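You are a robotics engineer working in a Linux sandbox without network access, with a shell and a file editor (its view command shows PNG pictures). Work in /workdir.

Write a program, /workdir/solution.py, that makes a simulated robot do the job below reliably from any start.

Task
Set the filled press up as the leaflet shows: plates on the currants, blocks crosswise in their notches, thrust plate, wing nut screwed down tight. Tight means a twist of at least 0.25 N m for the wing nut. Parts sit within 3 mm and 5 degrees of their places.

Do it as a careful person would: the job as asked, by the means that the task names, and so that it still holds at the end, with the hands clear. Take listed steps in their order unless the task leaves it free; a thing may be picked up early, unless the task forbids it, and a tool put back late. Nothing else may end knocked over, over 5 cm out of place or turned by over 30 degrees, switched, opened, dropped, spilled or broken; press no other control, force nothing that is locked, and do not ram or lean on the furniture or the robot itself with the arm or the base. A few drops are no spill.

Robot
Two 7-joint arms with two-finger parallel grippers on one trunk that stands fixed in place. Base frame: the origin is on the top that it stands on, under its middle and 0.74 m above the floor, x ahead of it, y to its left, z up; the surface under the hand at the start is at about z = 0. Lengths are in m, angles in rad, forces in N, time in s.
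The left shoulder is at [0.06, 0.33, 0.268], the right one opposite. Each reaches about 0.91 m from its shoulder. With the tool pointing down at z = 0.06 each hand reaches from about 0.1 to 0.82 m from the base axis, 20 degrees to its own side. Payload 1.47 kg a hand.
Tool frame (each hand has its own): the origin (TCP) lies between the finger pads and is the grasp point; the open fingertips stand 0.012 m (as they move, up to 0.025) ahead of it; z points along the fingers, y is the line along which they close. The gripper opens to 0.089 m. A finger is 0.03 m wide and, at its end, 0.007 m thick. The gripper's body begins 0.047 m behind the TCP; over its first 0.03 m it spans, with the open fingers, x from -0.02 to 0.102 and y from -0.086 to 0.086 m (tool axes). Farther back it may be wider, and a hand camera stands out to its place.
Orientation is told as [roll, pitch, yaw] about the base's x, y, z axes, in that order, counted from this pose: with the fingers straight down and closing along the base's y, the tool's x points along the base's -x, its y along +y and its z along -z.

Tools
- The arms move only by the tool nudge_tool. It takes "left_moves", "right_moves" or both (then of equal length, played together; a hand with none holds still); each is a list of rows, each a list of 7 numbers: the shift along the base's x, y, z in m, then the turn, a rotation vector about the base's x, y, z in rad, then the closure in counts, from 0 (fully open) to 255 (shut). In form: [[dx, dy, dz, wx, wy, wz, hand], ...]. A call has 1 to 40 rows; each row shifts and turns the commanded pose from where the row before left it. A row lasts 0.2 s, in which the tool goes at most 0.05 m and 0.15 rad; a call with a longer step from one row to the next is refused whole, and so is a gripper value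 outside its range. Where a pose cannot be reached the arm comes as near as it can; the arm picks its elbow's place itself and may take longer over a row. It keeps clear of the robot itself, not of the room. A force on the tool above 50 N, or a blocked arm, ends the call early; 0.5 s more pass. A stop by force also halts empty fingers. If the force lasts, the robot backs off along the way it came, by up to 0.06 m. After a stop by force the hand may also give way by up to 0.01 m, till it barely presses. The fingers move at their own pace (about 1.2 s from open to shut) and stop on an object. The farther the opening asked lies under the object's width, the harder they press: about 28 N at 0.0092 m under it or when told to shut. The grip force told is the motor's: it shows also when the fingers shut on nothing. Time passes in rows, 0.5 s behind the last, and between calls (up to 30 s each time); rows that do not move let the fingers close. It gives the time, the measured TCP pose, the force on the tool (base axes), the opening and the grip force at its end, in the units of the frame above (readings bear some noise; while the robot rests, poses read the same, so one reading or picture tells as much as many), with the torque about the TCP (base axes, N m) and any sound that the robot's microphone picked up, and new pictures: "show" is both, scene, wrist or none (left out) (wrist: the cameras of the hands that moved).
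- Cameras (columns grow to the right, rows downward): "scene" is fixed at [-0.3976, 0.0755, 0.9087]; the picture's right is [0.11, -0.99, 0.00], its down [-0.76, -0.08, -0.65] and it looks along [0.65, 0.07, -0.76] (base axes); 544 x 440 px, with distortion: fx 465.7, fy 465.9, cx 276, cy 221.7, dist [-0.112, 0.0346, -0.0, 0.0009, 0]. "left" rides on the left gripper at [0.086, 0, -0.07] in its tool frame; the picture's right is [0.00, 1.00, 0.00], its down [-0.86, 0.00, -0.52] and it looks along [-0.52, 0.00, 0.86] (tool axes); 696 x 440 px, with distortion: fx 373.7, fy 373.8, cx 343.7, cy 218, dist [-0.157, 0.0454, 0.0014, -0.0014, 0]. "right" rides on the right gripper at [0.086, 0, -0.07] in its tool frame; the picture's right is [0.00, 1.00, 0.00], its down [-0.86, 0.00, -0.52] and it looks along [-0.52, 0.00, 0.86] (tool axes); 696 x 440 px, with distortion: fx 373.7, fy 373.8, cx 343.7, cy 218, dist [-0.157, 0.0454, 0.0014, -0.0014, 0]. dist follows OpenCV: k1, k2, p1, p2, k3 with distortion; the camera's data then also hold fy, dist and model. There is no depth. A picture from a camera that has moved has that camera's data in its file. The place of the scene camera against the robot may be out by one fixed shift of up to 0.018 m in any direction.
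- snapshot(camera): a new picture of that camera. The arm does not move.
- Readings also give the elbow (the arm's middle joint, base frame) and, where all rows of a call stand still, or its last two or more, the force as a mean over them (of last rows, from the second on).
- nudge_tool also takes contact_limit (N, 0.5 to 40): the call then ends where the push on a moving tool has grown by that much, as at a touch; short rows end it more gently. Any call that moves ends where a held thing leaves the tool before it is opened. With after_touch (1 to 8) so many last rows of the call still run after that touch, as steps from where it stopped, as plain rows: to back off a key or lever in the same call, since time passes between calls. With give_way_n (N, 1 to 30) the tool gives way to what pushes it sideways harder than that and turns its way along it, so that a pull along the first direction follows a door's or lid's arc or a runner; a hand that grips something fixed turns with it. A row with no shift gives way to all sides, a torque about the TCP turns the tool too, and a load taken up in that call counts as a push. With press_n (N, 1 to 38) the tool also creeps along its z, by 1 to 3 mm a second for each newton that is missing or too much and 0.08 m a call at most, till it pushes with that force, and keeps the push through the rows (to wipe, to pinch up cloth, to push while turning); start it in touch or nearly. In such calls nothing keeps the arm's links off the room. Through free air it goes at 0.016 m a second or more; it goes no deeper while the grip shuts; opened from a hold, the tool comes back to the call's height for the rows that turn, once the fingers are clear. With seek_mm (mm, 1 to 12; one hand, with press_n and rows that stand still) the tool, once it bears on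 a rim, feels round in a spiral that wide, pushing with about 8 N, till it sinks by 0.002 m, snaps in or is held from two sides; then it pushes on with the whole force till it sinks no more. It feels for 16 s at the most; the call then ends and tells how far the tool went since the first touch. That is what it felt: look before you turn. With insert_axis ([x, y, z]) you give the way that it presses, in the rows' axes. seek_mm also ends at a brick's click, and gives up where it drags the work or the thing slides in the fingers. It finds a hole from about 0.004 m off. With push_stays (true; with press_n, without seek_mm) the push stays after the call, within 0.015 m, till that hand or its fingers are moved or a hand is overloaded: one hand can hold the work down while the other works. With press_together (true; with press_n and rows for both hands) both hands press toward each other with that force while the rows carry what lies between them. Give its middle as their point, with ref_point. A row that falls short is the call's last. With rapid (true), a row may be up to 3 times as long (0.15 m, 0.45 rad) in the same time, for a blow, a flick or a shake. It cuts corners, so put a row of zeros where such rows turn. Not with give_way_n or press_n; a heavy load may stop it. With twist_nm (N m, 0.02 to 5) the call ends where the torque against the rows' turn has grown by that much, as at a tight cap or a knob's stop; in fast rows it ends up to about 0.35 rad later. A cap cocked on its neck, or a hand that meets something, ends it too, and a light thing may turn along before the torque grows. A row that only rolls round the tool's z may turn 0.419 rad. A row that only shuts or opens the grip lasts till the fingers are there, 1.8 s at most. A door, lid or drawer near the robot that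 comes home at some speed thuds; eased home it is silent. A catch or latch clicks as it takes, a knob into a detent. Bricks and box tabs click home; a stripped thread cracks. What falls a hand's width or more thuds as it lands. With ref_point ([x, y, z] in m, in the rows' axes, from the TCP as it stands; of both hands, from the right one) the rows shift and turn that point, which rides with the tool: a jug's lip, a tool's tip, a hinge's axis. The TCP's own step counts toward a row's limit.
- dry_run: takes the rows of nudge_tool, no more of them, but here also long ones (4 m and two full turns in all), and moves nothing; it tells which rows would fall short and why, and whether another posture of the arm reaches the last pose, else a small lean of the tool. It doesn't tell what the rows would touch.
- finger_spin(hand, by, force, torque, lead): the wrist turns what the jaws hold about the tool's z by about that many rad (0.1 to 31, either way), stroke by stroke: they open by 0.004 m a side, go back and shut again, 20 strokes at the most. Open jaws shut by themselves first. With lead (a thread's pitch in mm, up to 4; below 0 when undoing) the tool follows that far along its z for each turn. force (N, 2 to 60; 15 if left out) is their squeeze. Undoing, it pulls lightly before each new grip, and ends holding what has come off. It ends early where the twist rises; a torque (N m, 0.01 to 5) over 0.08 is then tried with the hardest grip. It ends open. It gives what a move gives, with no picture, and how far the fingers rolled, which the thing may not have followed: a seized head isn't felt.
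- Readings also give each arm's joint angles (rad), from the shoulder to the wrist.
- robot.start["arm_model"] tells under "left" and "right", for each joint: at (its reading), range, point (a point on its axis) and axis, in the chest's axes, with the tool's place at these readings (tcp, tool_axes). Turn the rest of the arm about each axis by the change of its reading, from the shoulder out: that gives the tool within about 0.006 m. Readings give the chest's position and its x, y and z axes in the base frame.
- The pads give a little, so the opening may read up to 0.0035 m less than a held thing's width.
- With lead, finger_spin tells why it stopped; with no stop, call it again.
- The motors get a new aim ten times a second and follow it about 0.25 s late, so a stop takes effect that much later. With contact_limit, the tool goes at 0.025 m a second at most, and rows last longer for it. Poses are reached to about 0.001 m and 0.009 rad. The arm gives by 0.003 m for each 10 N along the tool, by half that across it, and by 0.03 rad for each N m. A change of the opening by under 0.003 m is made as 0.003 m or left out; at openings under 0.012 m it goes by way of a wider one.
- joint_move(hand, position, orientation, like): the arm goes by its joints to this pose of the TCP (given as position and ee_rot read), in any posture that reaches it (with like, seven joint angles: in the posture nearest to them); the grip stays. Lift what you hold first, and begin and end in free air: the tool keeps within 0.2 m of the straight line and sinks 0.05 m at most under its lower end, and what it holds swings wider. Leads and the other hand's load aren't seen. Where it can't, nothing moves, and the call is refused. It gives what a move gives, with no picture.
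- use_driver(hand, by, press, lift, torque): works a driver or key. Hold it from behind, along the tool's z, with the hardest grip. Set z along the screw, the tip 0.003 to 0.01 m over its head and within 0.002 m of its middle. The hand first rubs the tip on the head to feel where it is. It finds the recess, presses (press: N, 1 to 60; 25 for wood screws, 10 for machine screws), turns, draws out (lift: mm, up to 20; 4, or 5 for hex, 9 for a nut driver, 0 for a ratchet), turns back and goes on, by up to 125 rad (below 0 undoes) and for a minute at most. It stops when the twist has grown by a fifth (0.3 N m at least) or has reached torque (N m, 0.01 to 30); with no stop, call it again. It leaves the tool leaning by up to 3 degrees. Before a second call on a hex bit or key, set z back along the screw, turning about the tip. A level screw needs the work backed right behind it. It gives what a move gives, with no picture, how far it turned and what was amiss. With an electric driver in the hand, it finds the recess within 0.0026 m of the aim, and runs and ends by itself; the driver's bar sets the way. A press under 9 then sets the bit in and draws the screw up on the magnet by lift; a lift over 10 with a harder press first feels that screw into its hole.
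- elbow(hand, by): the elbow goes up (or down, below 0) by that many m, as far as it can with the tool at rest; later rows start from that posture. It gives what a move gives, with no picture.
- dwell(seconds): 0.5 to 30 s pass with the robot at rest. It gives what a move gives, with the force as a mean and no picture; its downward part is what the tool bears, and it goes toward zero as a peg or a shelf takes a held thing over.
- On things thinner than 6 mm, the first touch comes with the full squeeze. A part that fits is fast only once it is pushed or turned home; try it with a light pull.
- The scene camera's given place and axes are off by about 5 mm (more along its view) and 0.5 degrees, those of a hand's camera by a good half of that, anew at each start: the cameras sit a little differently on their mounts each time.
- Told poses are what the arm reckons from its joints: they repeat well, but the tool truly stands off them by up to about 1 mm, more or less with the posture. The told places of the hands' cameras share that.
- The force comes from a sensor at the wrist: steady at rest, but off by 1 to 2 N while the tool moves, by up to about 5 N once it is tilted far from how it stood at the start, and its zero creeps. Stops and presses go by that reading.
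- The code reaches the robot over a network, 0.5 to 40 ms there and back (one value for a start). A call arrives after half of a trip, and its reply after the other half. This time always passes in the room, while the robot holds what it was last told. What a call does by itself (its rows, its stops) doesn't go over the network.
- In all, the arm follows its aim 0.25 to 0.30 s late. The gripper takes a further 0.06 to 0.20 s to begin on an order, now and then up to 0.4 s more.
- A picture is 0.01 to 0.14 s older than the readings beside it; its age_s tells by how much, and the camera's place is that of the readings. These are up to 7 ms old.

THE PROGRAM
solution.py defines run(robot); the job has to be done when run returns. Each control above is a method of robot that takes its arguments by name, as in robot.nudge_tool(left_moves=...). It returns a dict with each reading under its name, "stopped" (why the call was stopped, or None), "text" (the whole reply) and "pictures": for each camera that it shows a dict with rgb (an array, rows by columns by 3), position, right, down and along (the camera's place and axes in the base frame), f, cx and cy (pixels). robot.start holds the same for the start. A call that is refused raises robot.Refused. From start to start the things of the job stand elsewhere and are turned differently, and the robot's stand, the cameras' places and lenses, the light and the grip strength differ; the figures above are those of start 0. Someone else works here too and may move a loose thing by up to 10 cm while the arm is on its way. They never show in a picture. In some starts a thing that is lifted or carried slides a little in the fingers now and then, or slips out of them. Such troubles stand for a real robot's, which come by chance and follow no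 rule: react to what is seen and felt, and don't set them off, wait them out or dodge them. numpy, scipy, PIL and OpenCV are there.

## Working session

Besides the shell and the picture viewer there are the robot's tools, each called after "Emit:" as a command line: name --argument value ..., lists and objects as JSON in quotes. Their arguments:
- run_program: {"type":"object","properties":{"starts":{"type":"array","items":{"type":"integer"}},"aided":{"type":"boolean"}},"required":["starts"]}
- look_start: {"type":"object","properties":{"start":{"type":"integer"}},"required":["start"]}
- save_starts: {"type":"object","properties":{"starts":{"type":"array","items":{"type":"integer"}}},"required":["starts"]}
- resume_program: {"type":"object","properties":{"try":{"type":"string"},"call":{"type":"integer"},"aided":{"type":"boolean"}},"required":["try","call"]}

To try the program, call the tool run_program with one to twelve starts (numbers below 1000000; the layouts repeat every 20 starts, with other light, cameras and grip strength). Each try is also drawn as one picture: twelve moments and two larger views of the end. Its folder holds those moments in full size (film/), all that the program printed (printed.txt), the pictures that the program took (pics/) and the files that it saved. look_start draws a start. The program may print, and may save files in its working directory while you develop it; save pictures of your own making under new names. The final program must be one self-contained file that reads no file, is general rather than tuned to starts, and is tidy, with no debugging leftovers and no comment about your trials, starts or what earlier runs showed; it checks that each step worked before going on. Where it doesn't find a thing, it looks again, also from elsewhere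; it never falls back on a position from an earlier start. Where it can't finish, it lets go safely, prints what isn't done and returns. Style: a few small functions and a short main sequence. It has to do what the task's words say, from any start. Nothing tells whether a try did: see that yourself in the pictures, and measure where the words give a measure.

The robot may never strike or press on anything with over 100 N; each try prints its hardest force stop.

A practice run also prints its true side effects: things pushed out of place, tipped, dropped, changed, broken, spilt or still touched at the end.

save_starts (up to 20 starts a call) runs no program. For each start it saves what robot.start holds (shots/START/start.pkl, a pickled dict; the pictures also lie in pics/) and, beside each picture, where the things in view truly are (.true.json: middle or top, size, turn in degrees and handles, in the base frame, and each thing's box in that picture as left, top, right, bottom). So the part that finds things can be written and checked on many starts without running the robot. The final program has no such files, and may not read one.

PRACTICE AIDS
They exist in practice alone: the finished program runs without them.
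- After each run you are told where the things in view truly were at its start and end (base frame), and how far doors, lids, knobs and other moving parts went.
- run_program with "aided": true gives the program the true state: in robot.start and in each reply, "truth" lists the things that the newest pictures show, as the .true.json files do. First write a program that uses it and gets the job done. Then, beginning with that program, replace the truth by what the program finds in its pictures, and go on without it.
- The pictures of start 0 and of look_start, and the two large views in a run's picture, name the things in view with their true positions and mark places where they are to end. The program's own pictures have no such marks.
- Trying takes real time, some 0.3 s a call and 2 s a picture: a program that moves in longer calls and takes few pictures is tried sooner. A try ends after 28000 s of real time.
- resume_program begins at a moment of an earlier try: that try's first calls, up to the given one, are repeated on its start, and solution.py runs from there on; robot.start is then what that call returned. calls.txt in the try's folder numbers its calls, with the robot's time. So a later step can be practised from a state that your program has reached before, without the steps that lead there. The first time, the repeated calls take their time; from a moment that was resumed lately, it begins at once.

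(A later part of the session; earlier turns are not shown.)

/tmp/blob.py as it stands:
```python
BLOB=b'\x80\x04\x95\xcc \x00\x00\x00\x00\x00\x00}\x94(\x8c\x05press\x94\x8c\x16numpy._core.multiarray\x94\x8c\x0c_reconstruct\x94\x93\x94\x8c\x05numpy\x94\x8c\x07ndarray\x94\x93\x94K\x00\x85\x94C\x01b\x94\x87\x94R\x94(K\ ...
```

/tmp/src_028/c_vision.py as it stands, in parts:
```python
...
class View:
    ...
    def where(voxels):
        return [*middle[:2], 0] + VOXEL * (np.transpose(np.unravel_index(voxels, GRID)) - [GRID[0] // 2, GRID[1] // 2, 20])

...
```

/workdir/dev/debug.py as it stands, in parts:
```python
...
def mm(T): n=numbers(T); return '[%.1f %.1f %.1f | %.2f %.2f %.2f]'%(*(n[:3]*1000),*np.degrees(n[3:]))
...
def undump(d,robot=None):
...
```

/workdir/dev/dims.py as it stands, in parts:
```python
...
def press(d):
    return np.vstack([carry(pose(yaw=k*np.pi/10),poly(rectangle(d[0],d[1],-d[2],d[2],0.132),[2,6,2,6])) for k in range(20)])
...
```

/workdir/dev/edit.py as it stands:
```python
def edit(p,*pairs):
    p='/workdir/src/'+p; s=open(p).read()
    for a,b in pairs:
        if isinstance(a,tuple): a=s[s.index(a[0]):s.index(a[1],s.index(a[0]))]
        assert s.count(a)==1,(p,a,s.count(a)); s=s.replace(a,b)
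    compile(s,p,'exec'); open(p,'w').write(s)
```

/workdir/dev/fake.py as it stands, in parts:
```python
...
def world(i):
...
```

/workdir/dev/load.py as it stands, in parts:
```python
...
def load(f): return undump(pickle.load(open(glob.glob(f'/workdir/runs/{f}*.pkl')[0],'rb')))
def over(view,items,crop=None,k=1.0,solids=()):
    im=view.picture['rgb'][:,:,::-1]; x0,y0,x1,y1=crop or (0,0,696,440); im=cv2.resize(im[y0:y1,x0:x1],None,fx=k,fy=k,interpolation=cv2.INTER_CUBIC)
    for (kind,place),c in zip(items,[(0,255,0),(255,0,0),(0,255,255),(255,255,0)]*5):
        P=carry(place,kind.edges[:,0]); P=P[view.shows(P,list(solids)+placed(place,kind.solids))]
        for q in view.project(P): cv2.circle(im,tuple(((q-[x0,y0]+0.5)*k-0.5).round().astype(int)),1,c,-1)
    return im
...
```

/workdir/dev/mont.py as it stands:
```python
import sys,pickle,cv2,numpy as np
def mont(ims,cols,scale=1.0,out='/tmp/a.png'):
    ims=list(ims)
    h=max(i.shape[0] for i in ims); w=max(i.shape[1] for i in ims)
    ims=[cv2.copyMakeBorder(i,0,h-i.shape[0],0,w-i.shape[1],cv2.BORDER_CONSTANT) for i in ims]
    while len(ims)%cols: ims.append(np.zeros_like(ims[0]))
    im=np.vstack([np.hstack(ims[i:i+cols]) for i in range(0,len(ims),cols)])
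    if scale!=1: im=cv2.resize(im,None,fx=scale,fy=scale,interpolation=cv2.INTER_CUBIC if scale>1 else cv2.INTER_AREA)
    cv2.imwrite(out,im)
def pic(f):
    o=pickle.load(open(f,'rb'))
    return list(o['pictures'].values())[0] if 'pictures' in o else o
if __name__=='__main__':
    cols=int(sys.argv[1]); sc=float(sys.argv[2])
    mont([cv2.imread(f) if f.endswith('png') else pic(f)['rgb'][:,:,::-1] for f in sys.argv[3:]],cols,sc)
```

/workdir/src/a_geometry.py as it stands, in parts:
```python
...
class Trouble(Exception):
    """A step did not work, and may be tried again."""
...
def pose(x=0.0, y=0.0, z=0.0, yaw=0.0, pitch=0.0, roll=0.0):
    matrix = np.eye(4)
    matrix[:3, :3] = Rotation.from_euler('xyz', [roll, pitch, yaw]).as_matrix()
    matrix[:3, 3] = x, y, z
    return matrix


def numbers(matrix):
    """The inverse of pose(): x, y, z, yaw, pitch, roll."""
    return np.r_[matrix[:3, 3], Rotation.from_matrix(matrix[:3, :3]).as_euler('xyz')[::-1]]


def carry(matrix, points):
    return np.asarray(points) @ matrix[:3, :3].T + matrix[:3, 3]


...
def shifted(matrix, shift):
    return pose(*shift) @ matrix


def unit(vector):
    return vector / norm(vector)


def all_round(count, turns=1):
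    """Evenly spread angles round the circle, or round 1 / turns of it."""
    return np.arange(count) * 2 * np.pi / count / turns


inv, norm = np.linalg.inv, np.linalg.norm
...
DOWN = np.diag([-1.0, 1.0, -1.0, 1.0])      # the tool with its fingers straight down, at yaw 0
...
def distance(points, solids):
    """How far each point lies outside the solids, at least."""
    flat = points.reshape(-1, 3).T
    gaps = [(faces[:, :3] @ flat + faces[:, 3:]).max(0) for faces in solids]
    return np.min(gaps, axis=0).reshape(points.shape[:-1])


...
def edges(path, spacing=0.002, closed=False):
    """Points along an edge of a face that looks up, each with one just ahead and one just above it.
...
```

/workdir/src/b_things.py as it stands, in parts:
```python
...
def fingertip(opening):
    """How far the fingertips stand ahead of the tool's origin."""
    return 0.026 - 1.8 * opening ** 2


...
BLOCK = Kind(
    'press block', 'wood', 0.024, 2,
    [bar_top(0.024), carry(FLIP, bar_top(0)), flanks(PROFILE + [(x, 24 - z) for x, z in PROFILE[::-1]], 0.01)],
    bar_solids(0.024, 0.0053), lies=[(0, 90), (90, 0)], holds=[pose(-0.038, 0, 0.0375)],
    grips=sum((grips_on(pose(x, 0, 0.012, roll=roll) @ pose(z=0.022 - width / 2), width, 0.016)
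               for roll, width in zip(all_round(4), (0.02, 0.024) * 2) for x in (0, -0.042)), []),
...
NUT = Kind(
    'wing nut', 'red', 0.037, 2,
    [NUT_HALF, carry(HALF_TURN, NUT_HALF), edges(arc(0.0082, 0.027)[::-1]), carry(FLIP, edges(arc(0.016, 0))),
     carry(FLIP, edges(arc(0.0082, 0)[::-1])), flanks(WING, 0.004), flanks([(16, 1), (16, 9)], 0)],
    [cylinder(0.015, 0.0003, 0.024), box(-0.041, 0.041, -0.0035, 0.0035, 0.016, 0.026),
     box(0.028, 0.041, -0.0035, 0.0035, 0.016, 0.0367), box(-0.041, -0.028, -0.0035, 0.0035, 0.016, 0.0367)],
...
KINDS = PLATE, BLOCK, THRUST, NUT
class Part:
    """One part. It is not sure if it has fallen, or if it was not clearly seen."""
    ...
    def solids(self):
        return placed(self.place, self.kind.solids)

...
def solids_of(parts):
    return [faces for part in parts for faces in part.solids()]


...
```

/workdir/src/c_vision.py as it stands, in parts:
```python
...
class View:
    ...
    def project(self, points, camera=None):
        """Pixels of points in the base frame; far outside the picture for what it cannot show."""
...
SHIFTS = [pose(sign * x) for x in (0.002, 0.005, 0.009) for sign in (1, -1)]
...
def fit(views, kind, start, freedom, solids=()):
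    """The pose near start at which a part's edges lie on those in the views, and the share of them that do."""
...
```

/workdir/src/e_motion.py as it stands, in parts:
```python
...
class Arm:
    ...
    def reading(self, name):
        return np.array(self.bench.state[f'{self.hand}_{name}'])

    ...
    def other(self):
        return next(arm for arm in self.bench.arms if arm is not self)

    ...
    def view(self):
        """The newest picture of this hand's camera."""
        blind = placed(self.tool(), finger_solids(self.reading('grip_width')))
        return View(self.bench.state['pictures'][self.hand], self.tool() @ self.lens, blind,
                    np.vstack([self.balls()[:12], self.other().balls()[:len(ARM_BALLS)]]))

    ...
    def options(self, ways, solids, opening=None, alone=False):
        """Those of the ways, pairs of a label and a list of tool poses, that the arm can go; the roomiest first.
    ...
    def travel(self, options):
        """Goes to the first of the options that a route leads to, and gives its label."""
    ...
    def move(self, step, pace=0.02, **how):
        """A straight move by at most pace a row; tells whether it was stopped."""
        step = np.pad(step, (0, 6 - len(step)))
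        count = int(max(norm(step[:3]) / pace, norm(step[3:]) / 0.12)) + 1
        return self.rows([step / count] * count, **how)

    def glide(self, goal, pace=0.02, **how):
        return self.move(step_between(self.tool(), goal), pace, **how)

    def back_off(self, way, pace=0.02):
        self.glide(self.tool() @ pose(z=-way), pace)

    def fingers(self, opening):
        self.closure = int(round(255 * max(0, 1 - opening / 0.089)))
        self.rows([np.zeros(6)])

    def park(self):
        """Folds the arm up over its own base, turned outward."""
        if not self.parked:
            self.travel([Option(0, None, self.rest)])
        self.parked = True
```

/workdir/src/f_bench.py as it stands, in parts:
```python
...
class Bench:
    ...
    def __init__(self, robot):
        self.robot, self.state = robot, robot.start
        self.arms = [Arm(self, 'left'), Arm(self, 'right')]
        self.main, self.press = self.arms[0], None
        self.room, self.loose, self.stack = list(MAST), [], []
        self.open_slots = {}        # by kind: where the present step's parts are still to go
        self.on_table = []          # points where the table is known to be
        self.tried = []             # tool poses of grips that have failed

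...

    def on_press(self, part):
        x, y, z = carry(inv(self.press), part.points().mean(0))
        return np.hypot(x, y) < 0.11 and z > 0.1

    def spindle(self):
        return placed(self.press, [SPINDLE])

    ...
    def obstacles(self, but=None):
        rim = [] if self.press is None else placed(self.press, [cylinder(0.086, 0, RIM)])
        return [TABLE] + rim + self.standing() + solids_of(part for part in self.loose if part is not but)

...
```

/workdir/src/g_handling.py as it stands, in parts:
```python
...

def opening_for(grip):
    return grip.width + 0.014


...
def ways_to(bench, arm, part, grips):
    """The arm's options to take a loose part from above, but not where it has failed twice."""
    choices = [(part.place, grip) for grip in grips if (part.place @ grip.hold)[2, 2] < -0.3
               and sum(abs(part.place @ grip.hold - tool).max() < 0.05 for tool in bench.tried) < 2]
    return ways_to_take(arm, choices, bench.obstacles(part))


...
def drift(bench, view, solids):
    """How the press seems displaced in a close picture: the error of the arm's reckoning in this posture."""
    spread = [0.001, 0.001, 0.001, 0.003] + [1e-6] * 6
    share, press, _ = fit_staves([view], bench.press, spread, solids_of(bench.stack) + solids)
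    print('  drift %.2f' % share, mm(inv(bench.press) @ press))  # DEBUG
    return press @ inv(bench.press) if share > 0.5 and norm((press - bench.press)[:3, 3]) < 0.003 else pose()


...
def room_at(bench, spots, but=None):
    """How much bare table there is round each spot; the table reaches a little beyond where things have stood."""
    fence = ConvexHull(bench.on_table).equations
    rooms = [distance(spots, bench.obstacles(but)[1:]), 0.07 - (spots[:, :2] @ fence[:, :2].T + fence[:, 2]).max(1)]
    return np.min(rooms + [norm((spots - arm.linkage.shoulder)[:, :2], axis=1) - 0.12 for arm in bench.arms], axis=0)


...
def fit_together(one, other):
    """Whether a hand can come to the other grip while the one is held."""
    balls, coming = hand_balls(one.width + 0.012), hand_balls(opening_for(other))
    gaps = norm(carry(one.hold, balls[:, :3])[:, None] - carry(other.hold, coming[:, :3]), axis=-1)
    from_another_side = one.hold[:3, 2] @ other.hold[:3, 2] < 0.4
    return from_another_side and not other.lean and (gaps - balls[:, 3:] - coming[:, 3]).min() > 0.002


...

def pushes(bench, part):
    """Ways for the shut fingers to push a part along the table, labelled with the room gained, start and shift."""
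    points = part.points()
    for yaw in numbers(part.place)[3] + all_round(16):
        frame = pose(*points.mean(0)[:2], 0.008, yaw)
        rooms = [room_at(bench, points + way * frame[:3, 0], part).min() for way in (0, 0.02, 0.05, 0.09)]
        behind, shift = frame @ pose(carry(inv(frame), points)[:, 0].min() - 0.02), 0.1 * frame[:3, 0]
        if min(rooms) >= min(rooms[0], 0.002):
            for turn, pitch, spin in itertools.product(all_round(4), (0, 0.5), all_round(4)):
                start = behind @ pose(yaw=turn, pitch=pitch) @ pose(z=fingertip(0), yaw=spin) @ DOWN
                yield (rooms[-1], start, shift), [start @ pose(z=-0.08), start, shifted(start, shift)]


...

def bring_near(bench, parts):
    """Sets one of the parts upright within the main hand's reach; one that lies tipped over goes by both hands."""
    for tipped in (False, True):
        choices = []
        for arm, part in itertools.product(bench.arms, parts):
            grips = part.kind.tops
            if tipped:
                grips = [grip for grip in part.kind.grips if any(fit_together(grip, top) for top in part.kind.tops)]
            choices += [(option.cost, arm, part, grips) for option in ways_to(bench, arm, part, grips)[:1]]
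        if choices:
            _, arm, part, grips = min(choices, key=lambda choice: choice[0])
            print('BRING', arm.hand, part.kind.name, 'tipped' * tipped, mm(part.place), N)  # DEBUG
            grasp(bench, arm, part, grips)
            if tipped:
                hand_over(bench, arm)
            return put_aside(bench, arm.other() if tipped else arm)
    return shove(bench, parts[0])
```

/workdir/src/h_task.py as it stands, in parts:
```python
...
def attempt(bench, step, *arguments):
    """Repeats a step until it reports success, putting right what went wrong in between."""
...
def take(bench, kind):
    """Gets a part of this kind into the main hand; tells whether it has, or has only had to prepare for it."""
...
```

View /tmp/v.png

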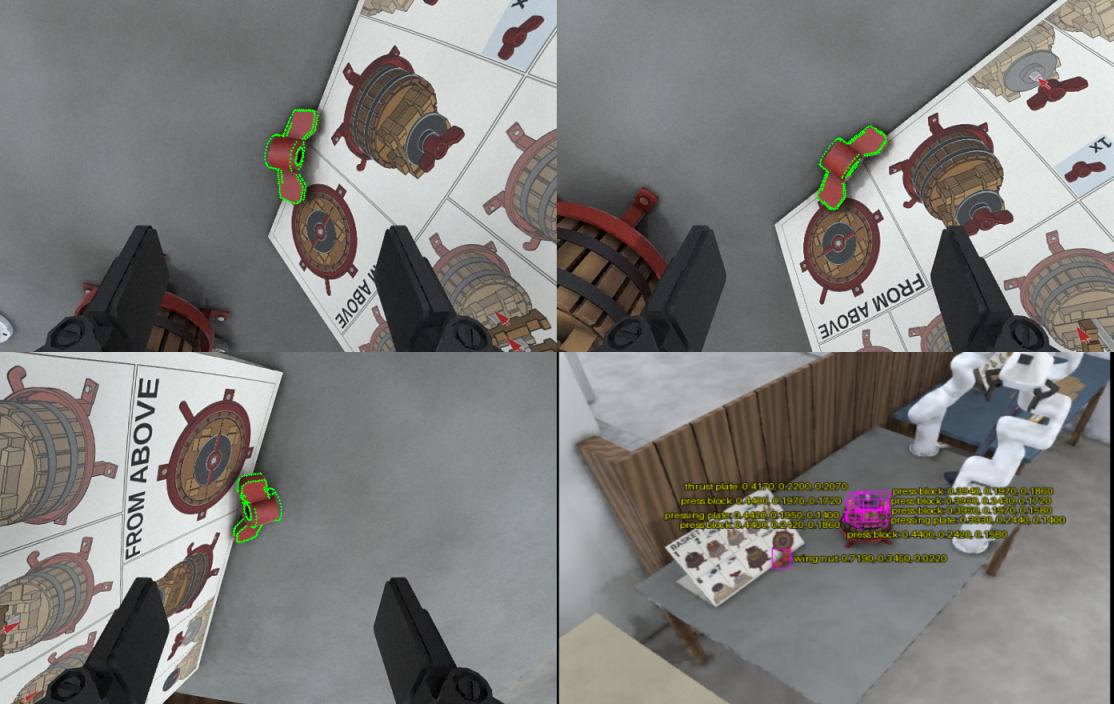

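```bash
cd /workdir; cat > dev/creep.py <<'E'
exec(open('/workdir/dev/load.py').read())
import builtins,re
print=lambda *a,**k:None
for d in sorted(sum((glob.glob(f'/workdir/runs/{g}') for g in sys.argv[1:]),[])):
    fs=sorted(glob.glob(d+'/*_nut.pkl'))
    if len(fs)<2: continue
    out=[]
    for f in (fs[0],fs[-1]):
        b=undump(pickle.load(open(f,'rb'))); v=b.main.view(); nut=[p for p in b.loose if p.kind is NUT][0]
        D=drift(b,v,nut.solids()); row=[]
        for p in b.stack[4:8]:
            q,s=fit([v],BLOCK,D@p.place,((0.002,0.002,1e-6,0.03),SHIFTS[:2]),solids_of([x for x in b.stack if x is not p]+[nut])+b.spindle())
            n=numbers(inv(b.press)@inv(D)@q); c=n[:2]*1000; ideal=np.where(abs(c)>16,32*np.sign(c),0)
            if s>0.5: row.append('%.1f/%+.1f'%(norm(c-ideal),(np.degrees(n[3])+45)%90-45))
            else: row.append('-')
        out.append(' '.join(row))
    tw=re.findall(r'twist \[.* (\S+) ?\] \[',open(d+'/log.txt').read())
    builtins.print(d[14:],'| before',out[0],'| after',out[1],'|',' '.join(t.lstrip('0') for t in tw))
E
python3 dev/creep.py '027*' '028*' '029*'
```

```text
027_start160 | before 1.0/-0.0 1.0/-0.1 1.0/-0.5 0.9/-0.7 | after 0.5/+0.0 1.2/-0.4 1.1/+0.2 0.9/+0.2 | 
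027_start164 | before 0.2/-0.0 0.4/-0.1 0.4/+0.2 0.2/-0.3 | after 0.2/+0.5 0.6/-0.1 0.3/+1.1 0.4/-0.2 | 
027_start165 | before 0.5/-0.9 0.6/-0.8 1.2/-0.6 0.2/-0.2 | after 1.2/-1.9 1.4/-2.4 1.6/-1.8 1.6/-1.9 | 
027_start167 | before 0.8/+0.1 1.0/+0.5 1.1/+0.1 1.0/+0.1 | after - 0.3/-0.8 0.9/-1.8 1.2/-1.6 | 
027_start169 | before 1.2/+0.5 1.1/-0.3 1.2/+0.0 0.8/-0.1 | after 1.0/-0.4 1.1/-1.3 0.7/-1.5 1.4/-1.3 | 
027_start171 | before 0.3/+0.7 0.6/+0.1 0.1/+0.2 0.2/-0.2 | after 0.5/+0.2 0.2/-0.1 0.7/+0.6 0.5/+0.1 | 
027_start173 | before 1.0/-0.2 0.4/-0.8 1.1/-0.4 0.7/-0.3 | after 0.3/-1.3 1.5/-2.0 0.4/-1.2 1.8/-1.4 | 
028_start162 | before 0.3/+0.4 0.3/+0.3 0.3/+0.4 1.0/+0.6 | after 0.4/+0.2 0.4/+0.4 0.3/+0.7 0.8/+0.6 | -0.01 .25 .32 .32 .38 .38 .43 .49 .56
029_start181 | before 0.2/-0.2 1.1/-0.1 0.7/-0.3 0.5/-0.3 | after 0.5/-0.2 0.7/-0.3 0.9/+0.5 0.5/+0.3 | .19 .31 .35 .4 .38 .43 .5 .49 .53
029_start183 | before 0.1/-0.2 0.1/+0.1 0.3/+0.2 0.5/+0.3 | after 0.2/+0.6 0.5/+0.6 1.0/+0.8 0.5/+0.7 | -0.01 -0.02 -0.01 .25 .32 .34 .37 .36 .4 .41 .07 .37 .53
029_start188 | before 0.3/+0.3 0.2/+0.4 0.7/+0.3 0.2/-0.3 | after 0.2/+0.8 0.7/+0.8 1.2/+1.1 0.5/+1.2 | -0.02 -0.03 -0.03 .19 .39 .38 .42 .45 .51
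029_start190 | before 0.7/+0.5 0.4/+0.7 0.9/+0.2 0.8/-0.5 | after 0.6/+1.3 0.8/+0.7 1.2/+0.4 0.9/+0.3 | .01 .19 .32 .34 .36 .41 .44 .46 .52
029_start192 | before 0.6/-0.1 0.9/+0.4 0.4/-0.2 0.3/-0.3 | after 1.0/-0.4 1.1/+0.7 1.0/+0.1 0.9/+0.2 | .03 .15 .33 .36 .4 .45 .46 .46 .5 .57
029_start197 | before 1.1/-0.1 0.6/+0.3 0.8/+0.1 0.4/-0.6 | after - 1.1/+1.2 1.8/+0.7 0.9/+0.4 | -0.02 -0.01 -0.02 .22 .31 .33 .38 .39 .42 .42 .51
029_start198 | before 0.2/-0.1 0.5/-0.2 0.7/-0.1 0.9/-0.4 | after 0.8/-1.5 1.5/-1.8 0.9/-1.8 1.9/-2.1 | .19 .27 .29 .33 .34 .38 .4 .43 .45 .5 .52
```

```bash
cd /workdir; cat dev/resume.py; cat > /tmp/e.py <<'E'
import sys; sys.path.insert(0,'/workdir/dev')
from edit import edit
edit('g_handling.py',
(("def pushes(","def bring_near"),'''def fingertips_at(behind, top):
    """Poses of the shut hand, upright and leaning: on the table behind a part, and bearing on its top."""
    for turn, pitch, spin in itertools.product(all_round(4), (0, 0.5), all_round(4)):
        tool = behind @ pose(yaw=turn, pitch=pitch) @ pose(z=fingertip(0), yaw=spin) @ DOWN
        lowest = [*-np.sign(tool[2, :2].round(2)) * [0.014, 0.006], fingertip(0) - 0.005]
        yield tool, False
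        yield shifted(tool, top - carry(tool, lowest)), True


def shoves(bench, part):
    """Ways not yet tried to push or drag a part along the table, each labelled with its Shove."""
    points = part.points()
    column = np.linspace([0, 0, 0.15], 0, 76) + points.mean(0) * [1, 1, 0]
    top = column[distance(column, part.solids()).clip(0).argmin()]
    for yaw in numbers(part.place)[3] + all_round(16):
        frame = pose(*top[:2], 0.008, yaw)
        rooms = [room_at(bench, points + way * frame[:3, 0], part).min() for way in (0, 0.02, 0.05, 0.09)]
        behind, shift = frame @ pose(carry(inv(frame), points)[:, 0].min() - 0.02), 0.1 * frame[:3, 0]
        for start, dragging in fingertips_at(behind, top):
            if min(rooms) >= min(rooms[0], 0.002) and not bench.failures(start):
                label = Shove(rooms[-1] - 0.03 * dragging, start, shift, dragging)
                yield label, [start @ pose(z=-0.08), start, shifted(start, shift)]


def shove(bench, part):
    """Moves a part that no grip can get at into the open."""
    def price(option):
        return option.cost - 40 * option.label.gain

    ways = [] if bench.on_press(part) else list(shoves(bench, part))
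    choices = {arm: sorted(arm.options(ways, bench.obstacles(part), 0.001, True), key=price) for arm in bench.arms}
    part.sure = False
    if not any(choices.values()):
        raise Trouble(f'neither hand can get at the {part.kind.name}')
    arm = min(filter(choices.get, choices), key=lambda arm: price(choices[arm][0]))
    arm.other().park()
    arm.fingers(0)
    _, start, shift, dragging = arm.travel(choices[arm])
    print('SHOVE', arm.hand, dragging, mm(part.place), mm(start @ DOWN), shift)  # DEBUG
    bench.tried.append(start)
    if not arm.glide(start, 0.005, contact_limit=4):
        arm.move(shift, 0.005, contact_limit=8)
        arm.move(-0.1 * shift)
    elif dragging:
        arm.move(shift, 0.005, press_n=6)
    arm.back_off(0.08)


'''),
('''def opening_for(grip):''','''Shove = collections.namedtuple('Shove', 'gain start shift dragging')


def opening_for(grip):'''),
('''    choices = [(part.place, grip) for grip in grips if (part.place @ grip.hold)[2, 2] < -0.3
               and sum(abs(part.place @ grip.hold - tool).max() < 0.05 for tool in bench.tried) < 2]
''','''    choices = [(part.place, grip) for grip in grips
               if (part.place @ grip.hold)[2, 2] < -0.3 and bench.failures(part.place @ grip.hold) < 2]
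'''))
edit('f_bench.py',
('''    def on_press(self, part):''','''    def failures(self, tool):
        return sum(abs(tool - earlier).max() < 0.05 for earlier in self.tried)

    def on_press(self, part):'''),
("# tool poses of grips that have failed","# tool poses of shoves, and of grips that have failed"))
E
python3 /tmp/e.py; cat > /tmp/x.py <<'E'
def run(robot):
    bench=undump(pickle.loads(BLOB),robot); LIMIT[0]=N[0]+130
    for p in bench.loose: p.sure=True
    def step(bench):
        if take(bench,NUT): builtins.print('GOT IT',N[0]); return True
    try: attempt(bench,step)
    except Impasse as e: builtins.print('impasse',e)
E
python3 dev/resume.py 029_start186/0259_t /tmp/x.py
cat > /tmp/g.py <<'E'
exec(open('/workdir/dev/load.py').read())
b=load('029_start186/0259_t'); nut=[p for p in b.loose if p.kind is NUT][0]
t=time.time(); ways=list(shoves(b,nut)); print(len(ways),time.time()-t)
for arm in b.arms:
    o=sorted(arm.options(ways,b.obstacles(nut),0.001,True),key=lambda o:o.cost-40*o.label.gain); print(arm.hand,len(o),time.time()-t)
    for x in o[:3]: print('  ',round(x.cost,2),round(x.label.gain,3),mm(x.label.start@DOWN),x.label.shift,x.label.dragging)
E
python3 /tmp/g.py
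```

```text
"""resume.py DUMPGLOB extra.py: builds solution.py with a dump embedded as BLOB (pictures dropped)"""
import sys,glob,pickle,subprocess
d=pickle.load(open(glob.glob(f'/workdir/runs/{sys.argv[1]}*.pkl')[0],'rb')); d['state']=None; d['views']=None
open('/tmp/blob.py','w').write('BLOB=%r\n'%pickle.dumps(d))
subprocess.run(['python3','/workdir/dev/build.py','/tmp/blob.py']+sys.argv[2:]); print('call',d['n'])
1669 lines
call 259
512 0.1753227710723877
left 202 1.3607947826385498
   0.12 0.048 [714.6 348.2 51.3 | -129.36 0.00 28.65] [-0.0773  0.0634  0.    ] True
   0.19 0.048 [718.3 345.1 51.0 | -39.36 0.00 0.00] [-0.0773  0.0634  0.    ] True
   0.19 0.048 [718.3 345.1 51.0 | -39.36 0.00 0.00] [-0.0773  0.0634  0.    ] True
right 0 1.9491713047027588
```

Emit:
resume_program --try "029_start186" --call 259

```text
start 186: the program ran to its end; ended at 618 s after 24 calls; force stops 0; side effects: sk nut is still touched; picture: runs/030_start186/film.png
truly, at the start (base frame, m): pressing plate middle [0.389, 0.39, 0.016], turned -146.0 degrees; pressing plate middle [0.751, 0.486, 0.016], turned 32.0 degrees; press block middle [0.279, -0.178, 0.012], turned -46.0 degrees; press block middle [0.234, 0.176, 0.012], turned 93.0 degrees; press block middle [0.4, -0.075, 0.012], turned -74.0 degrees; press block middle [0.259, 0.062, 0.012], turned 19.0 degrees; press block middle [0.352, -0.162, 0.012], turned -32.0 degrees; press block middle [0.109, -0.096, 0.012], turned -146.0 degrees; thrust plate middle [0.636, 0.586, 0.009], turned -164.0 degrees; wing nut middle [0.561, 0.306, 0.018], turned -150.0 degrees; juice dish middle [0.417, 0.078, 0.013], turned -135.0 degrees
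truly, at the end (base frame, m): pressing plate middle [0.393, 0.244, 0.14], turned 45.0 degrees; pressing plate middle [0.442, 0.195, 0.14], turned -135.0 degrees; press block middle [0.44, 0.242, 0.186], turned -46.0 degrees; press block middle [0.44, 0.242, 0.158], turned -45.0 degrees; press block middle [0.395, 0.197, 0.158], turned 135.0 degrees; press block middle [0.395, 0.243, 0.172], turned 45.0 degrees; press block middle [0.394, 0.197, 0.186], turned -46.0 degrees; thrust plate middle [0.417, 0.22, 0.207], turned 150.0 degrees; wing nut middle [0.692, 0.366, 0.053], turned 36.0 degrees; leaflet middle [0.859, 0.327, 0.133], turned -137.0 degrees
261 SHOVE left True [701.9 353.1 13.5 | 50.64 21.47 60.48] [714.6 348.2 51.3 | -129.36 0.00 28.65] [-0.0773  0.063
GOT IT 283
```

```bash
cd /workdir/runs/030_start186; cut -c1-220 log.txt; tail -26 calls.txt | head -8
```

```text
TAKE wing nut [259] 1 0
SHOVE left True [701.9 353.1 13.5 | 50.64 21.47 60.48] [714.6 348.2 51.3 | -129.36 0.00 28.65] [-0.0773  0.0634  0.    ]
  hunted []
  examined ['[691.5 366.0 -0.0 | 35.86 0.00 0.00]']
TAKE wing nut [273] 1 1
  seen [691.9 366.1 -0.0 | 35.76 0.00 0.00] was off by [0.4 -0.2 0.0 | -0.10 0.00 0.00]
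  closed False 0.0321 0.032
  held [0.3 0.3 -30.9 | 0.11 -0.73 -0.00] share 0.66
258 550.2 s joint_move
259 551.2 s joint_move
260 555.9 s nudge_tool
261 557.5 s joint_move
262 561.4 s nudge_tool
263 566.2 s nudge_tool
264 567.7 s nudge_tool
265 569.7 s nudge_tool
```

```bash
cd /workdir; cat > /tmp/cov.py <<'E'
exec(open('/workdir/dev/fake.py').read())
import builtins
rng=np.random.default_rng(int(sys.argv[1])); t0=time.time(); C=collections.Counter()
def what(b,part):
    k=part.kind
    if ways_to(b,b.main,part,k.holds): return 'hold'
    if any(ways_to(b,a,part,k.tops) for a in b.arms): return 'top'
    if k not in G: G[k]=[g for g in k.grips if any(fit_together(g,t) for t in k.tops)]
    if any(ways_to(b,a,part,G[k]) for a in b.arms): return 'tipped'
    ways=list(shoves(b,part)); o=[x for a in b.arms for x in a.options(ways,b.obstacles(part),0.001,True)]
    if o: x=min(o,key=lambda o:o.cost-40*o.label.gain); return 'drag' if x.label.dragging else 'push'
    return 'NONE'
G={}
while time.time()-t0<500:
    i=int(rng.integers(20)); r,b=world(i); allp=b.loose
    for _ in range(6):
        part=allp[rng.integers(len(allp))]; b.loose=[p for p in allp if p is not part and KINDS.index(p.kind)>=KINDS.index(part.kind) and (p.kind is not part.kind or rng.random()<0.5)]
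        a=part.place[:2,3]+(b.press[:2,3]-part.place[:2,3])*rng.uniform(0,0.8); d=np.r_[unit(rng.normal(size=2)),0]; L=rng.uniform(0.02,0.25)
        P=pose(*a,0,rng.uniform(0,6.28))@part.kind.rests[rng.integers(len(part.kind.rests))]; obs=b.obstacles()[1:]; q=None
        for s in np.arange(0,L,0.002):
            Q=shifted(P,d*s); pts=carry(Q,part.kind.edges[::3,0])
            free=distance(pts,obs).min()>0 and min(norm((pts-arm.linkage.shoulder)[:,:2],axis=1).min() for arm in b.arms)>0.075
            if free: q=Q
            elif q is not None: break
        if q is None: continue
        new=Part(part.kind,q); b.loose.append(new); w=what(b,new); C[w]+=1
        if w=='NONE': builtins.print(i,part.kind.name,mm(q),'press frame',(carry(inv(b.press),new.points().mean(0))*1000).round(),'leaflet %.3f'%distance(new.points(),b.room[:1]).min(),'room %.3f'%room_at(b,new.points(),new).min(),len(list(shoves(b,new))),flush=True)
builtins.print(C)
E
export OMP_NUM_THREADS=1; (python3 /tmp/cov.py 1 > /tmp/o1.txt 2>&1 & python3 /tmp/cov.py 2 > /tmp/o2.txt 2>&1; wait); cat /tmp/o1.txt /tmp/o2.txt | cut -c1-170 | tail -50
```

```text
18 press block [39.2 35.7 10.0 | 128.88 0.00 90.00] press frame [401. -88.  10.] leaflet 0.000 room 0.000 384
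7 press block [309.5 -15.9 10.0 | 71.72 0.00 90.00] press frame [129. -20.  10.] leaflet 0.247 room 0.001 0
0 press block [212.2 216.5 0.0 | -50.05 0.00 0.00] press frame [ 99. -95.  12.] leaflet 0.237 room 0.004 0
11 press block [58.8 11.9 10.0 | 73.91 0.00 90.00] press frame [294. -94.  10.] leaflet 0.001 room 0.001 256
7 wing nut [891.5 -120.8 15.8 | 78.05 0.00 90.00] press frame [-462.   84.   16.] leaflet 0.846 room 0.009 448
18 pressing plate [903.1 35.7 32.0 | -96.11 0.00 -180.00] press frame [-457.  -81.   18.] leaflet 0.807 room -0.079 512
7 wing nut [933.9 -173.8 15.8 | 111.49 0.00 90.00] press frame [-503.  126.   16.] leaflet 0.891 room -0.061 512
1 press block [310.6 242.1 10.0 | -98.49 0.00 90.00] press frame [ 62. -96.  10.] leaflet 0.283 room 0.000 576
18 wing nut [925.7 -173.7 15.8 | 149.67 0.00 90.00] press frame [-486.  111.   16.] leaflet 0.857 room -0.093 512
4 pressing plate [632.7 -177.1 32.0 | 165.11 0.00 180.00] press frame [-182.  141.   18.] leaflet 0.530 room 0.005 0
7 wing nut [880.4 51.8 15.8 | 151.60 0.00 90.00] press frame [-440. -110.   16.] leaflet 0.803 room 0.007 384
7 thrust plate [1010.2 77.1 18.0 | -90.19 0.00 -180.00] press frame [-560. -117.   14.] leaflet 0.914 room -0.114 512
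19 press block [252.4 268.5 10.0 | 69.54 0.00 90.00] press frame [ 76. -89.  10.] leaflet 0.266 room 0.001 256
6 press block [318.2 121.7 0.0 | 103.90 0.00 0.00] press frame [138.   1.  12.] leaflet 0.273 room 0.002 0
15 press block [77.0 42.3 10.0 | -89.26 0.00 90.00] press frame [ 373. -122.   10.] leaflet 0.001 room 0.001 512
7 thrust plate [881.0 8.4 0.0 | -145.04 0.00 0.00] press frame [-431.  -48.    4.] leaflet 0.775 room 0.023 448
7 thrust plate [970.8 158.8 0.0 | 75.42 0.00 0.00] press frame [-521. -199.    4.] leaflet 0.887 room -0.088 384
4 wing nut [916.5 -184.2 15.9 | 140.84 -16.00 90.00] press frame [-479.  128.   16.] leaflet 0.856 room -0.051 384
11 press block [240.8 72.8 0.0 | 132.84 0.00 0.00] press frame [129. -19.  12.] leaflet 0.171 room 0.000 0
7 wing nut [969.5 -210.7 0.0 | -119.32 0.00 0.00] press frame [-519.  171.   20.] leaflet 0.919 room -0.074 512
16 press block [210.7 265.9 0.0 | -150.98 0.00 0.00] press frame [  66. -131.   12.] leaflet 0.230 room 0.003 0
0 press block [233.9 211.7 0.0 | -71.58 0.00 0.00] press frame [ 88. -76.  12.] leaflet 0.234 room 0.004 128
17 press block [267.4 -58.7 0.0 | -83.58 0.00 0.00] press frame [182.  24.  12.] leaflet 0.197 room 0.000 0
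Counter({'tipped': 1398, 'hold': 596, 'top': 378, 'push': 90, 'drag': 68, 'NONE': 33})
7 wing nut [910.9 -241.2 0.0 | 132.56 0.00 0.00] press frame [-460.  201.   20.] leaflet 0.849 room -0.074 512
8 press block [54.7 -51.5 0.0 | 80.40 0.00 0.00] press frame [443. -67.  12.] leaflet 0.000 room 0.000 448
6 press block [265.9 84.8 10.0 | -178.59 0.00 90.00] press frame [193. -19.  10.] leaflet 0.173 room 0.000 0
7 thrust plate [908.0 90.7 18.0 | -78.18 0.00 180.00] press frame [-458. -131.   14.] leaflet 0.815 room -0.016 320
7 thrust plate [856.7 -52.1 0.0 | -57.06 0.00 0.00] press frame [-407.   12.    4.] leaflet 0.758 room 0.002 448
0 press block [139.1 298.7 0.0 | -114.58 0.00 0.00] press frame [  93. -204.   12.] leaflet 0.222 room -0.045 576
14 pressing plate [540.2 142.0 31.8 | -140.12 0.00 -144.00] press frame [-33. 162.  23.] leaflet 0.451 room 0.004 0
10 press block [319.3 136.5 10.0 | -69.41 0.00 90.00] press frame [138. -13.  10.] leaflet 0.268 room 0.003 0
7 thrust plate [898.5 -39.6 0.0 | -149.18 0.00 0.00] press frame [-449.   -0.    4.] leaflet 0.798 room 0.002 256
16 press block [214.8 261.1 0.0 | -131.41 0.00 0.00] press frame [  67. -124.   12.] leaflet 0.229 room 0.000 128
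8 wing nut [929.9 436.9 30.7 | 126.33 0.00 140.00] press frame [-534.  209.   15.] leaflet 0.964 room -0.135 512
7 wing nut [1036.2 -176.7 0.0 | 118.02 0.00 0.00] press frame [-586.  136.   20.] leaflet 0.970 room -0.130 512
7 wing nut [905.1 11.3 15.9 | 112.71 16.00 90.00] press frame [-474.  -60.   16.] leaflet 0.842 room -0.001 448
19 press block [276.2 257.3 10.0 | -108.13 0.00 90.00] press frame [ 77. -86.  10.] leaflet 0.265 room 0.001 0
14 press block [654.6 168.1 0.0 | -34.14 0.00 0.00] press frame [-133.  213.   12.] leaflet 0.574 room 0.001 320
10 wing nut [874.1 751.5 0.0 | -139.58 0.00 0.00] press frame [-700.  -51.   20.] leaflet 1.054 room -0.077 256
5 press block [54.6 2.2 10.0 | 81.96 0.00 90.00] press frame [401. -91.  10.] leaflet 0.001 room 0.001 512
5 press block [40.2 -50.6 0.0 | -149.42 0.00 0.00] press frame [457. -73.  12.] leaflet 0.001 room -0.002 384
7 thrust plate [889.3 31.6 18.0 | 95.89 0.00 180.00] press frame [-439.  -72.   14.] leaflet 0.787 room 0.011 320
10 press block [291.1 206.6 0.0 | 93.72 0.00 0.00] press frame [ 97. -78.  12.] leaflet 0.270 room 0.000 128
17 press block [264.1 -61.5 10.0 | 95.54 0.00 90.00] press frame [174.  25.  10.] leaflet 0.204 room 0.001 0
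18 wing nut [917.2 -161.0 0.0 | -149.14 0.00 0.00] press frame [-467.  116.   20.] leaflet 0.843 room -0.072 512
7 press block [309.7 -66.0 10.0 | -115.15 0.00 90.00] press frame [151.  21.  10.] leaflet 0.231 room 0.002 0
14 wing nut [895.8 538.8 15.8 | -84.60 0.00 90.00] press frame [-549.  109.   16.] leaflet 0.942 room -0.069 512
10 press block [305.9 88.7 0.0 | -97.42 0.00 0.00] press frame [170.  16.  12.] leaflet 0.239 room 0.000 0
Counter({'tipped': 1363, 'hold': 681, 'top': 397, 'drag': 86, 'push': 76, 'NONE': 25})
```

```bash
cd /workdir; cat > /tmp/e.py <<'E'
import sys; sys.path.insert(0,'/workdir/dev')
from edit import edit
edit('g_handling.py',
("    for turn, pitch, spin in itertools.product(all_round(4), (0, 0.5), all_round(4)):\n",
 "    leans = [(0, 0), *itertools.product(all_round(4), (0.5, 1))]\n    for (turn, pitch), spin in itertools.product(leans, all_round(4)):\n"),
(("    for yaw in numbers(part.place)[3] + all_round(16):","def shove("),'''    for yaw, length in itertools.product(numbers(part.place)[3] + all_round(16), (0.04, 0.1)):
        frame = pose(*top[:2], 0.008, yaw)
        behind, shift = frame @ pose(carry(inv(frame), points)[:, 0].min() - 0.02), length * frame[:3, 0]
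        rooms = [room_at(bench, points + share * shift, part).min() for share in (0, 0.2, 0.5, 0.9)]
        for start, dragging in fingertips_at(behind, top):
            if min(rooms) >= min(rooms[0] - 0.001, 0.002) and not bench.failures(start):
                label = Shove(rooms[-1] - 0.03 * dragging, start, shift, dragging)
                yield label, [start @ pose(z=-0.08), start, shifted(start, shift)]


'''),
("arm.move(shift, 0.005, press_n=6)","arm.move(shift, 0.005, press_n=6, insert_axis=[0, 0, -1])"))
E
python3 /tmp/e.py; export OMP_NUM_THREADS=1; (python3 /tmp/cov.py 1 > /tmp/o1.txt 2>&1 & python3 /tmp/cov.py 2 > /tmp/o2.txt 2>&1; wait); cat /tmp/o1.txt /tmp/o2.txt | cut -c1-150 | tail -24; python3 dev/resume.py 029_start186/0259_t /tmp/x.py
```

```text
12 press block [266.8 199.2 10.0 | -77.92 0.00 90.00] press frame [ 80. -97.  10.] leaflet 0.238 room 0.001 72
17 thrust plate [1002.6 85.8 0.0 | -61.68 0.00 0.00] press frame [-553. -121.    4.] leaflet 0.907 room -0.137 936
4 thrust plate [930.9 79.6 0.0 | -70.26 0.00 0.00] press frame [-481. -120.    4.] leaflet 0.836 room -0.101 1152
18 pressing plate [903.1 35.7 32.0 | -96.11 0.00 -180.00] press frame [-457.  -81.   18.] leaflet 0.807 room -0.079 1152
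Counter({'tipped': 701, 'hold': 293, 'top': 185, 'push': 50, 'drag': 39, 'NONE': 4})
10 press block [319.3 136.5 10.0 | -69.41 0.00 90.00] press frame [138. -13.  10.] leaflet 0.268 room 0.003 0
7 thrust plate [898.5 -39.6 0.0 | -149.18 0.00 0.00] press frame [-449.   -0.    4.] leaflet 0.798 room 0.002 576
7 wing nut [1036.2 -176.7 0.0 | 118.02 0.00 0.00] press frame [-586.  136.   20.] leaflet 0.970 room -0.130 1224
7 wing nut [905.1 11.3 15.9 | 112.71 16.00 90.00] press frame [-474.  -60.   16.] leaflet 0.842 room -0.001 1080
19 press block [276.2 257.3 10.0 | -108.13 0.00 90.00] press frame [ 77. -86.  10.] leaflet 0.265 room 0.001 72
Counter({'tipped': 686, 'hold': 330, 'top': 195, 'push': 48, 'drag': 38, 'NONE': 5})
1670 lines
call 259
```

Emit:
resume_program --try "029_start186" --call 259

```text
start 186: the program ran to its end; ended at 847 s after 130 calls; force stops 0; side effects: sk nut is still touched; picture: runs/031_start186/film.png
truly, at the start (base frame, m): pressing plate middle [0.389, 0.39, 0.016], turned -146.0 degrees; pressing plate middle [0.751, 0.486, 0.016], turned 32.0 degrees; press block middle [0.279, -0.178, 0.012], turned -46.0 degrees; press block middle [0.234, 0.176, 0.012], turned 93.0 degrees; press block middle [0.4, -0.075, 0.012], turned -74.0 degrees; press block middle [0.259, 0.062, 0.012], turned 19.0 degrees; press block middle [0.352, -0.162, 0.012], turned -32.0 degrees; press block middle [0.109, -0.096, 0.012], turned -146.0 degrees; thrust plate middle [0.636, 0.586, 0.009], turned -164.0 degrees; wing nut middle [0.561, 0.306, 0.018], turned -150.0 degrees; juice dish middle [0.417, 0.078, 0.013], turned -135.0 degrees
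truly, at the end (base frame, m): pressing plate middle [0.393, 0.244, 0.14], turned 45.0 degrees; pressing plate middle [0.442, 0.195, 0.14], turned -135.0 degrees; press block middle [0.44, 0.197, 0.172], turned 45.0 degrees; press block middle [0.44, 0.242, 0.186], turned -46.0 degrees; press block middle [0.44, 0.242, 0.158], turned -45.0 degrees; press block middle [0.395, 0.197, 0.158], turned 135.0 degrees; press block middle [0.395, 0.243, 0.172], turned 45.0 degrees; press block middle [0.394, 0.197, 0.186], turned -46.0 degrees; thrust plate middle [0.417, 0.22, 0.207], turned 150.0 degrees; wing nut middle [0.376, -0.02, 0.148], turned -3.0 degrees; juice dish middle [0.417, 0.078, 0.013], turned -135.0 degrees
262 SHOVE left True [701.9 353.1 13.5 | 50.64 21.47 60.48] [707.2 354.3 46.4 | -129.36 0.00 57.30] [-0.0773  0.063
278 SHOVE left True [700.3 356.5 14.0 | 48.61 13.04 86.79] [708.6 350.3 51.1 | 138.61 57.30 -0.00] [-0.075   0.066
291 BRING left wing nut tipped [625.3 425.4 17.4 | 47.91 15.29 93.80] [291]
326 Trying again: the wing nut was not between the fingers.
344 Trying again: the wing nut was not between the fingers.
362 Trying again: the wing nut was not between the fingers.
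380 Trying again: the wing nut was not between the fingers.
impasse too many calls
```

```bash
cd /workdir/runs/031_start186; cut -c1-180 log.txt | head -50; ls *.pkl | tr '\n' ' '
```

```text
TAKE wing nut [259] 1 0
SHOVE left True [701.9 353.1 13.5 | 50.64 21.47 60.48] [707.2 354.3 46.4 | -129.36 0.00 57.30] [-0.0773  0.0634  0.    ]
  hunted [('0.63', '[700.5 356.8 14.8 | 48.31 13.09 88.73]'), ('0.67', '[700.5 356.3 15.0 | 49.18 13.42 88.80]'), ('0.66', '[700.4 356.3 15.2 | 49.25 13.51 89.23]'), ('0.62', '[700
  examined ['[700.3 356.5 14.0 | 48.61 13.04 86.79]']
TAKE wing nut [275] 1 0
SHOVE left True [700.3 356.5 14.0 | 48.61 13.04 86.79] [708.6 350.3 51.1 | 138.61 57.30 -0.00] [-0.075   0.0661  0.    ]
  hunted [('0.75', '[625.4 425.4 17.5 | 47.73 15.02 94.04]'), ('0.76', '[625.4 425.4 17.4 | 47.64 15.05 93.82]'), ('0.76', '[625.4 425.4 17.5 | 47.85 15.35 93.95]'), ('0.76', '[625
  examined ['[625.3 425.4 17.4 | 47.91 15.29 93.80]']
TAKE wing nut [291] 1 0
BRING left wing nut tipped [625.3 425.4 17.4 | 47.91 15.29 93.80] [291]
  seen [628.0 428.3 21.4 | 48.18 11.92 91.87] was off by [2.8 4.9 -0.4 | 3.34 0.48 -1.98]
  closed False 0.0267 0.027
  held [-3.3 -15.0 -19.0 | 0.80 -0.31 -90.01] share 0.85
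  held [-3.3 -15.1 -18.8 | 0.79 -0.42 -90.00] share 0.78
  held [-3.3 -15.0 -18.9 | 0.91 -0.56 -90.00] share 0.80
  closed True 0.022 0.008
Trying again: the wing nut was not between the fingers.
  held [-3.4 -15.0 -18.8 | 0.98 -0.55 -90.00] share 0.81
  held [-3.5 -15.0 -18.7 | 0.95 -0.50 -90.00] share 0.75
  closed True 0.0224 0.008
Trying again: the wing nut was not between the fingers.
  held [-3.3 -14.9 -18.9 | 1.06 -0.63 -90.00] share 0.81
  held [-3.4 -15.0 -18.9 | 0.87 -0.62 -90.01] share 0.78
  closed True 0.0224 0.008
Trying again: the wing nut was not between the fingers.
  held [-3.5 -15.0 -18.8 | 1.00 -0.61 -90.01] share 0.83
  held [-3.6 -15.0 -18.8 | 0.98 -0.72 -90.02] share 0.75
  closed True 0.0224 0.008
Trying again: the wing nut was not between the fingers.
  held [-3.7 -15.0 -18.8 | 0.82 -0.67 -90.01] share 0.73
0275_examine.pkl 0291_examine.pkl 0294_hover.pkl 0300_held.pkl 0315_held.pkl 0320_held.pkl 0320_meet.pkl 0326_trouble.pkl 0333_held.pkl 0338_held.pkl 0338_meet.pkl 0344_trouble.pkl 0351_held.pkl 0356_held.pkl 0356_meet.pkl 0362_trouble.pkl 0369_held.pkl 0374_held.pkl 0374_meet.pkl 0380_trouble.pkl 0387_held.pkl 
```

```bash
cd /workdir; cat > /tmp/g.py <<'E'
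exec(open('/workdir/dev/load.py').read())
b=load('031_start186/0320_m'); L,R=b.arms
P=L.tool()@L.held.place
print('nut',mm(P)); print('taker in nut frame',mm(inv(P)@R.tool()@DOWN)); print('giver in nut frame',mm(inv(P)@L.tool()@DOWN))
print(L.reading('joint angles'),R.reading('joint angles'))
v=L.view(); im=over(v,[(NUT,P)])
for q in v.project(carry(R.tool(),np.linspace([0,0,-0.02],[0,0,0.12],30))): cv2.circle(im,tuple(q.round().astype(int)),1,(0,0,255),-1)
film=sorted(glob.glob('/workdir/runs/031_start186/film/*.png')); print([f[-12:] for f in film])
cv2.imwrite('/tmp/v.png',im)
b=load('031_start186/0326_t'); L,R=b.arms; P=L.tool()@L.held.place;  print('after: taker in nut frame',mm(inv(P)@R.tool()@DOWN))
E
python3 /tmp/g.py; grep -E "^32[0-6] " runs/031_start186/calls.txt; ls runs/031_start186/pics | tail -30 | tr '\n' ' '; grep -h "closed" runs/0{26,27,28,29}*/log.txt | grep -E "0.008$|True"
```

```text
nut [380.0 -0.1 138.4 | 179.64 0.27 -44.79]
taker in nut frame [1.0 0.2 135.8 | 0.08 0.10 0.10]
giver in nut frame [3.7 -18.9 14.9 | 0.56 0.91 90.00]
[ 0.546 -0.117  0.073  2.536  1.319  0.641 -0.483] [ 0.281 -0.417  0.021  2.597  0.979  0.951 -0.291]
['/00_550s.png', '/01_580s.png', '/02_580s.png', '/03_619s.png', '/04_652s.png', '/05_686s.png', '/06_686s.png', '/07_723s.png', '/08_762s.png', '/09_807s.png', '/10_807s.png', '/11_847s.png']
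after: taker in nut frame [-33.8 0.3 162.5 | -0.09 0.59 0.50]
320 718.7 s nudge_tool
321 720.2 s nudge_tool
322 721.5 s nudge_tool
323 723.5 s nudge_tool
324 724.8 s nudge_tool
325 725.9 s nudge_tool
326 727.3 s nudge_tool
326_left.json 326_left.png 328_left.json 328_left.png 330_left.json 330_left.png 332_left.json 332_left.png 336_left.json 336_left.png 343_left.json 343_left.png 358_left.json 358_left.png 363_left.json 363_left.png 377_left.json 377_left.png 382_left.json 382_left.png 396_left.json 396_left.png 401_left.json 401_left.png 415_left.json 415_left.png 420_left.json 420_left.png 433_left.json 433_left.png   closed False 0.0083 0.008
  closed False 0.008 0.008
  closed False 0.0079 0.008
  closed True 0.0332 0.02
  closed False 0.0079 0.008
  closed False 0.0 0.008
  closed False 0.0081 0.008
```

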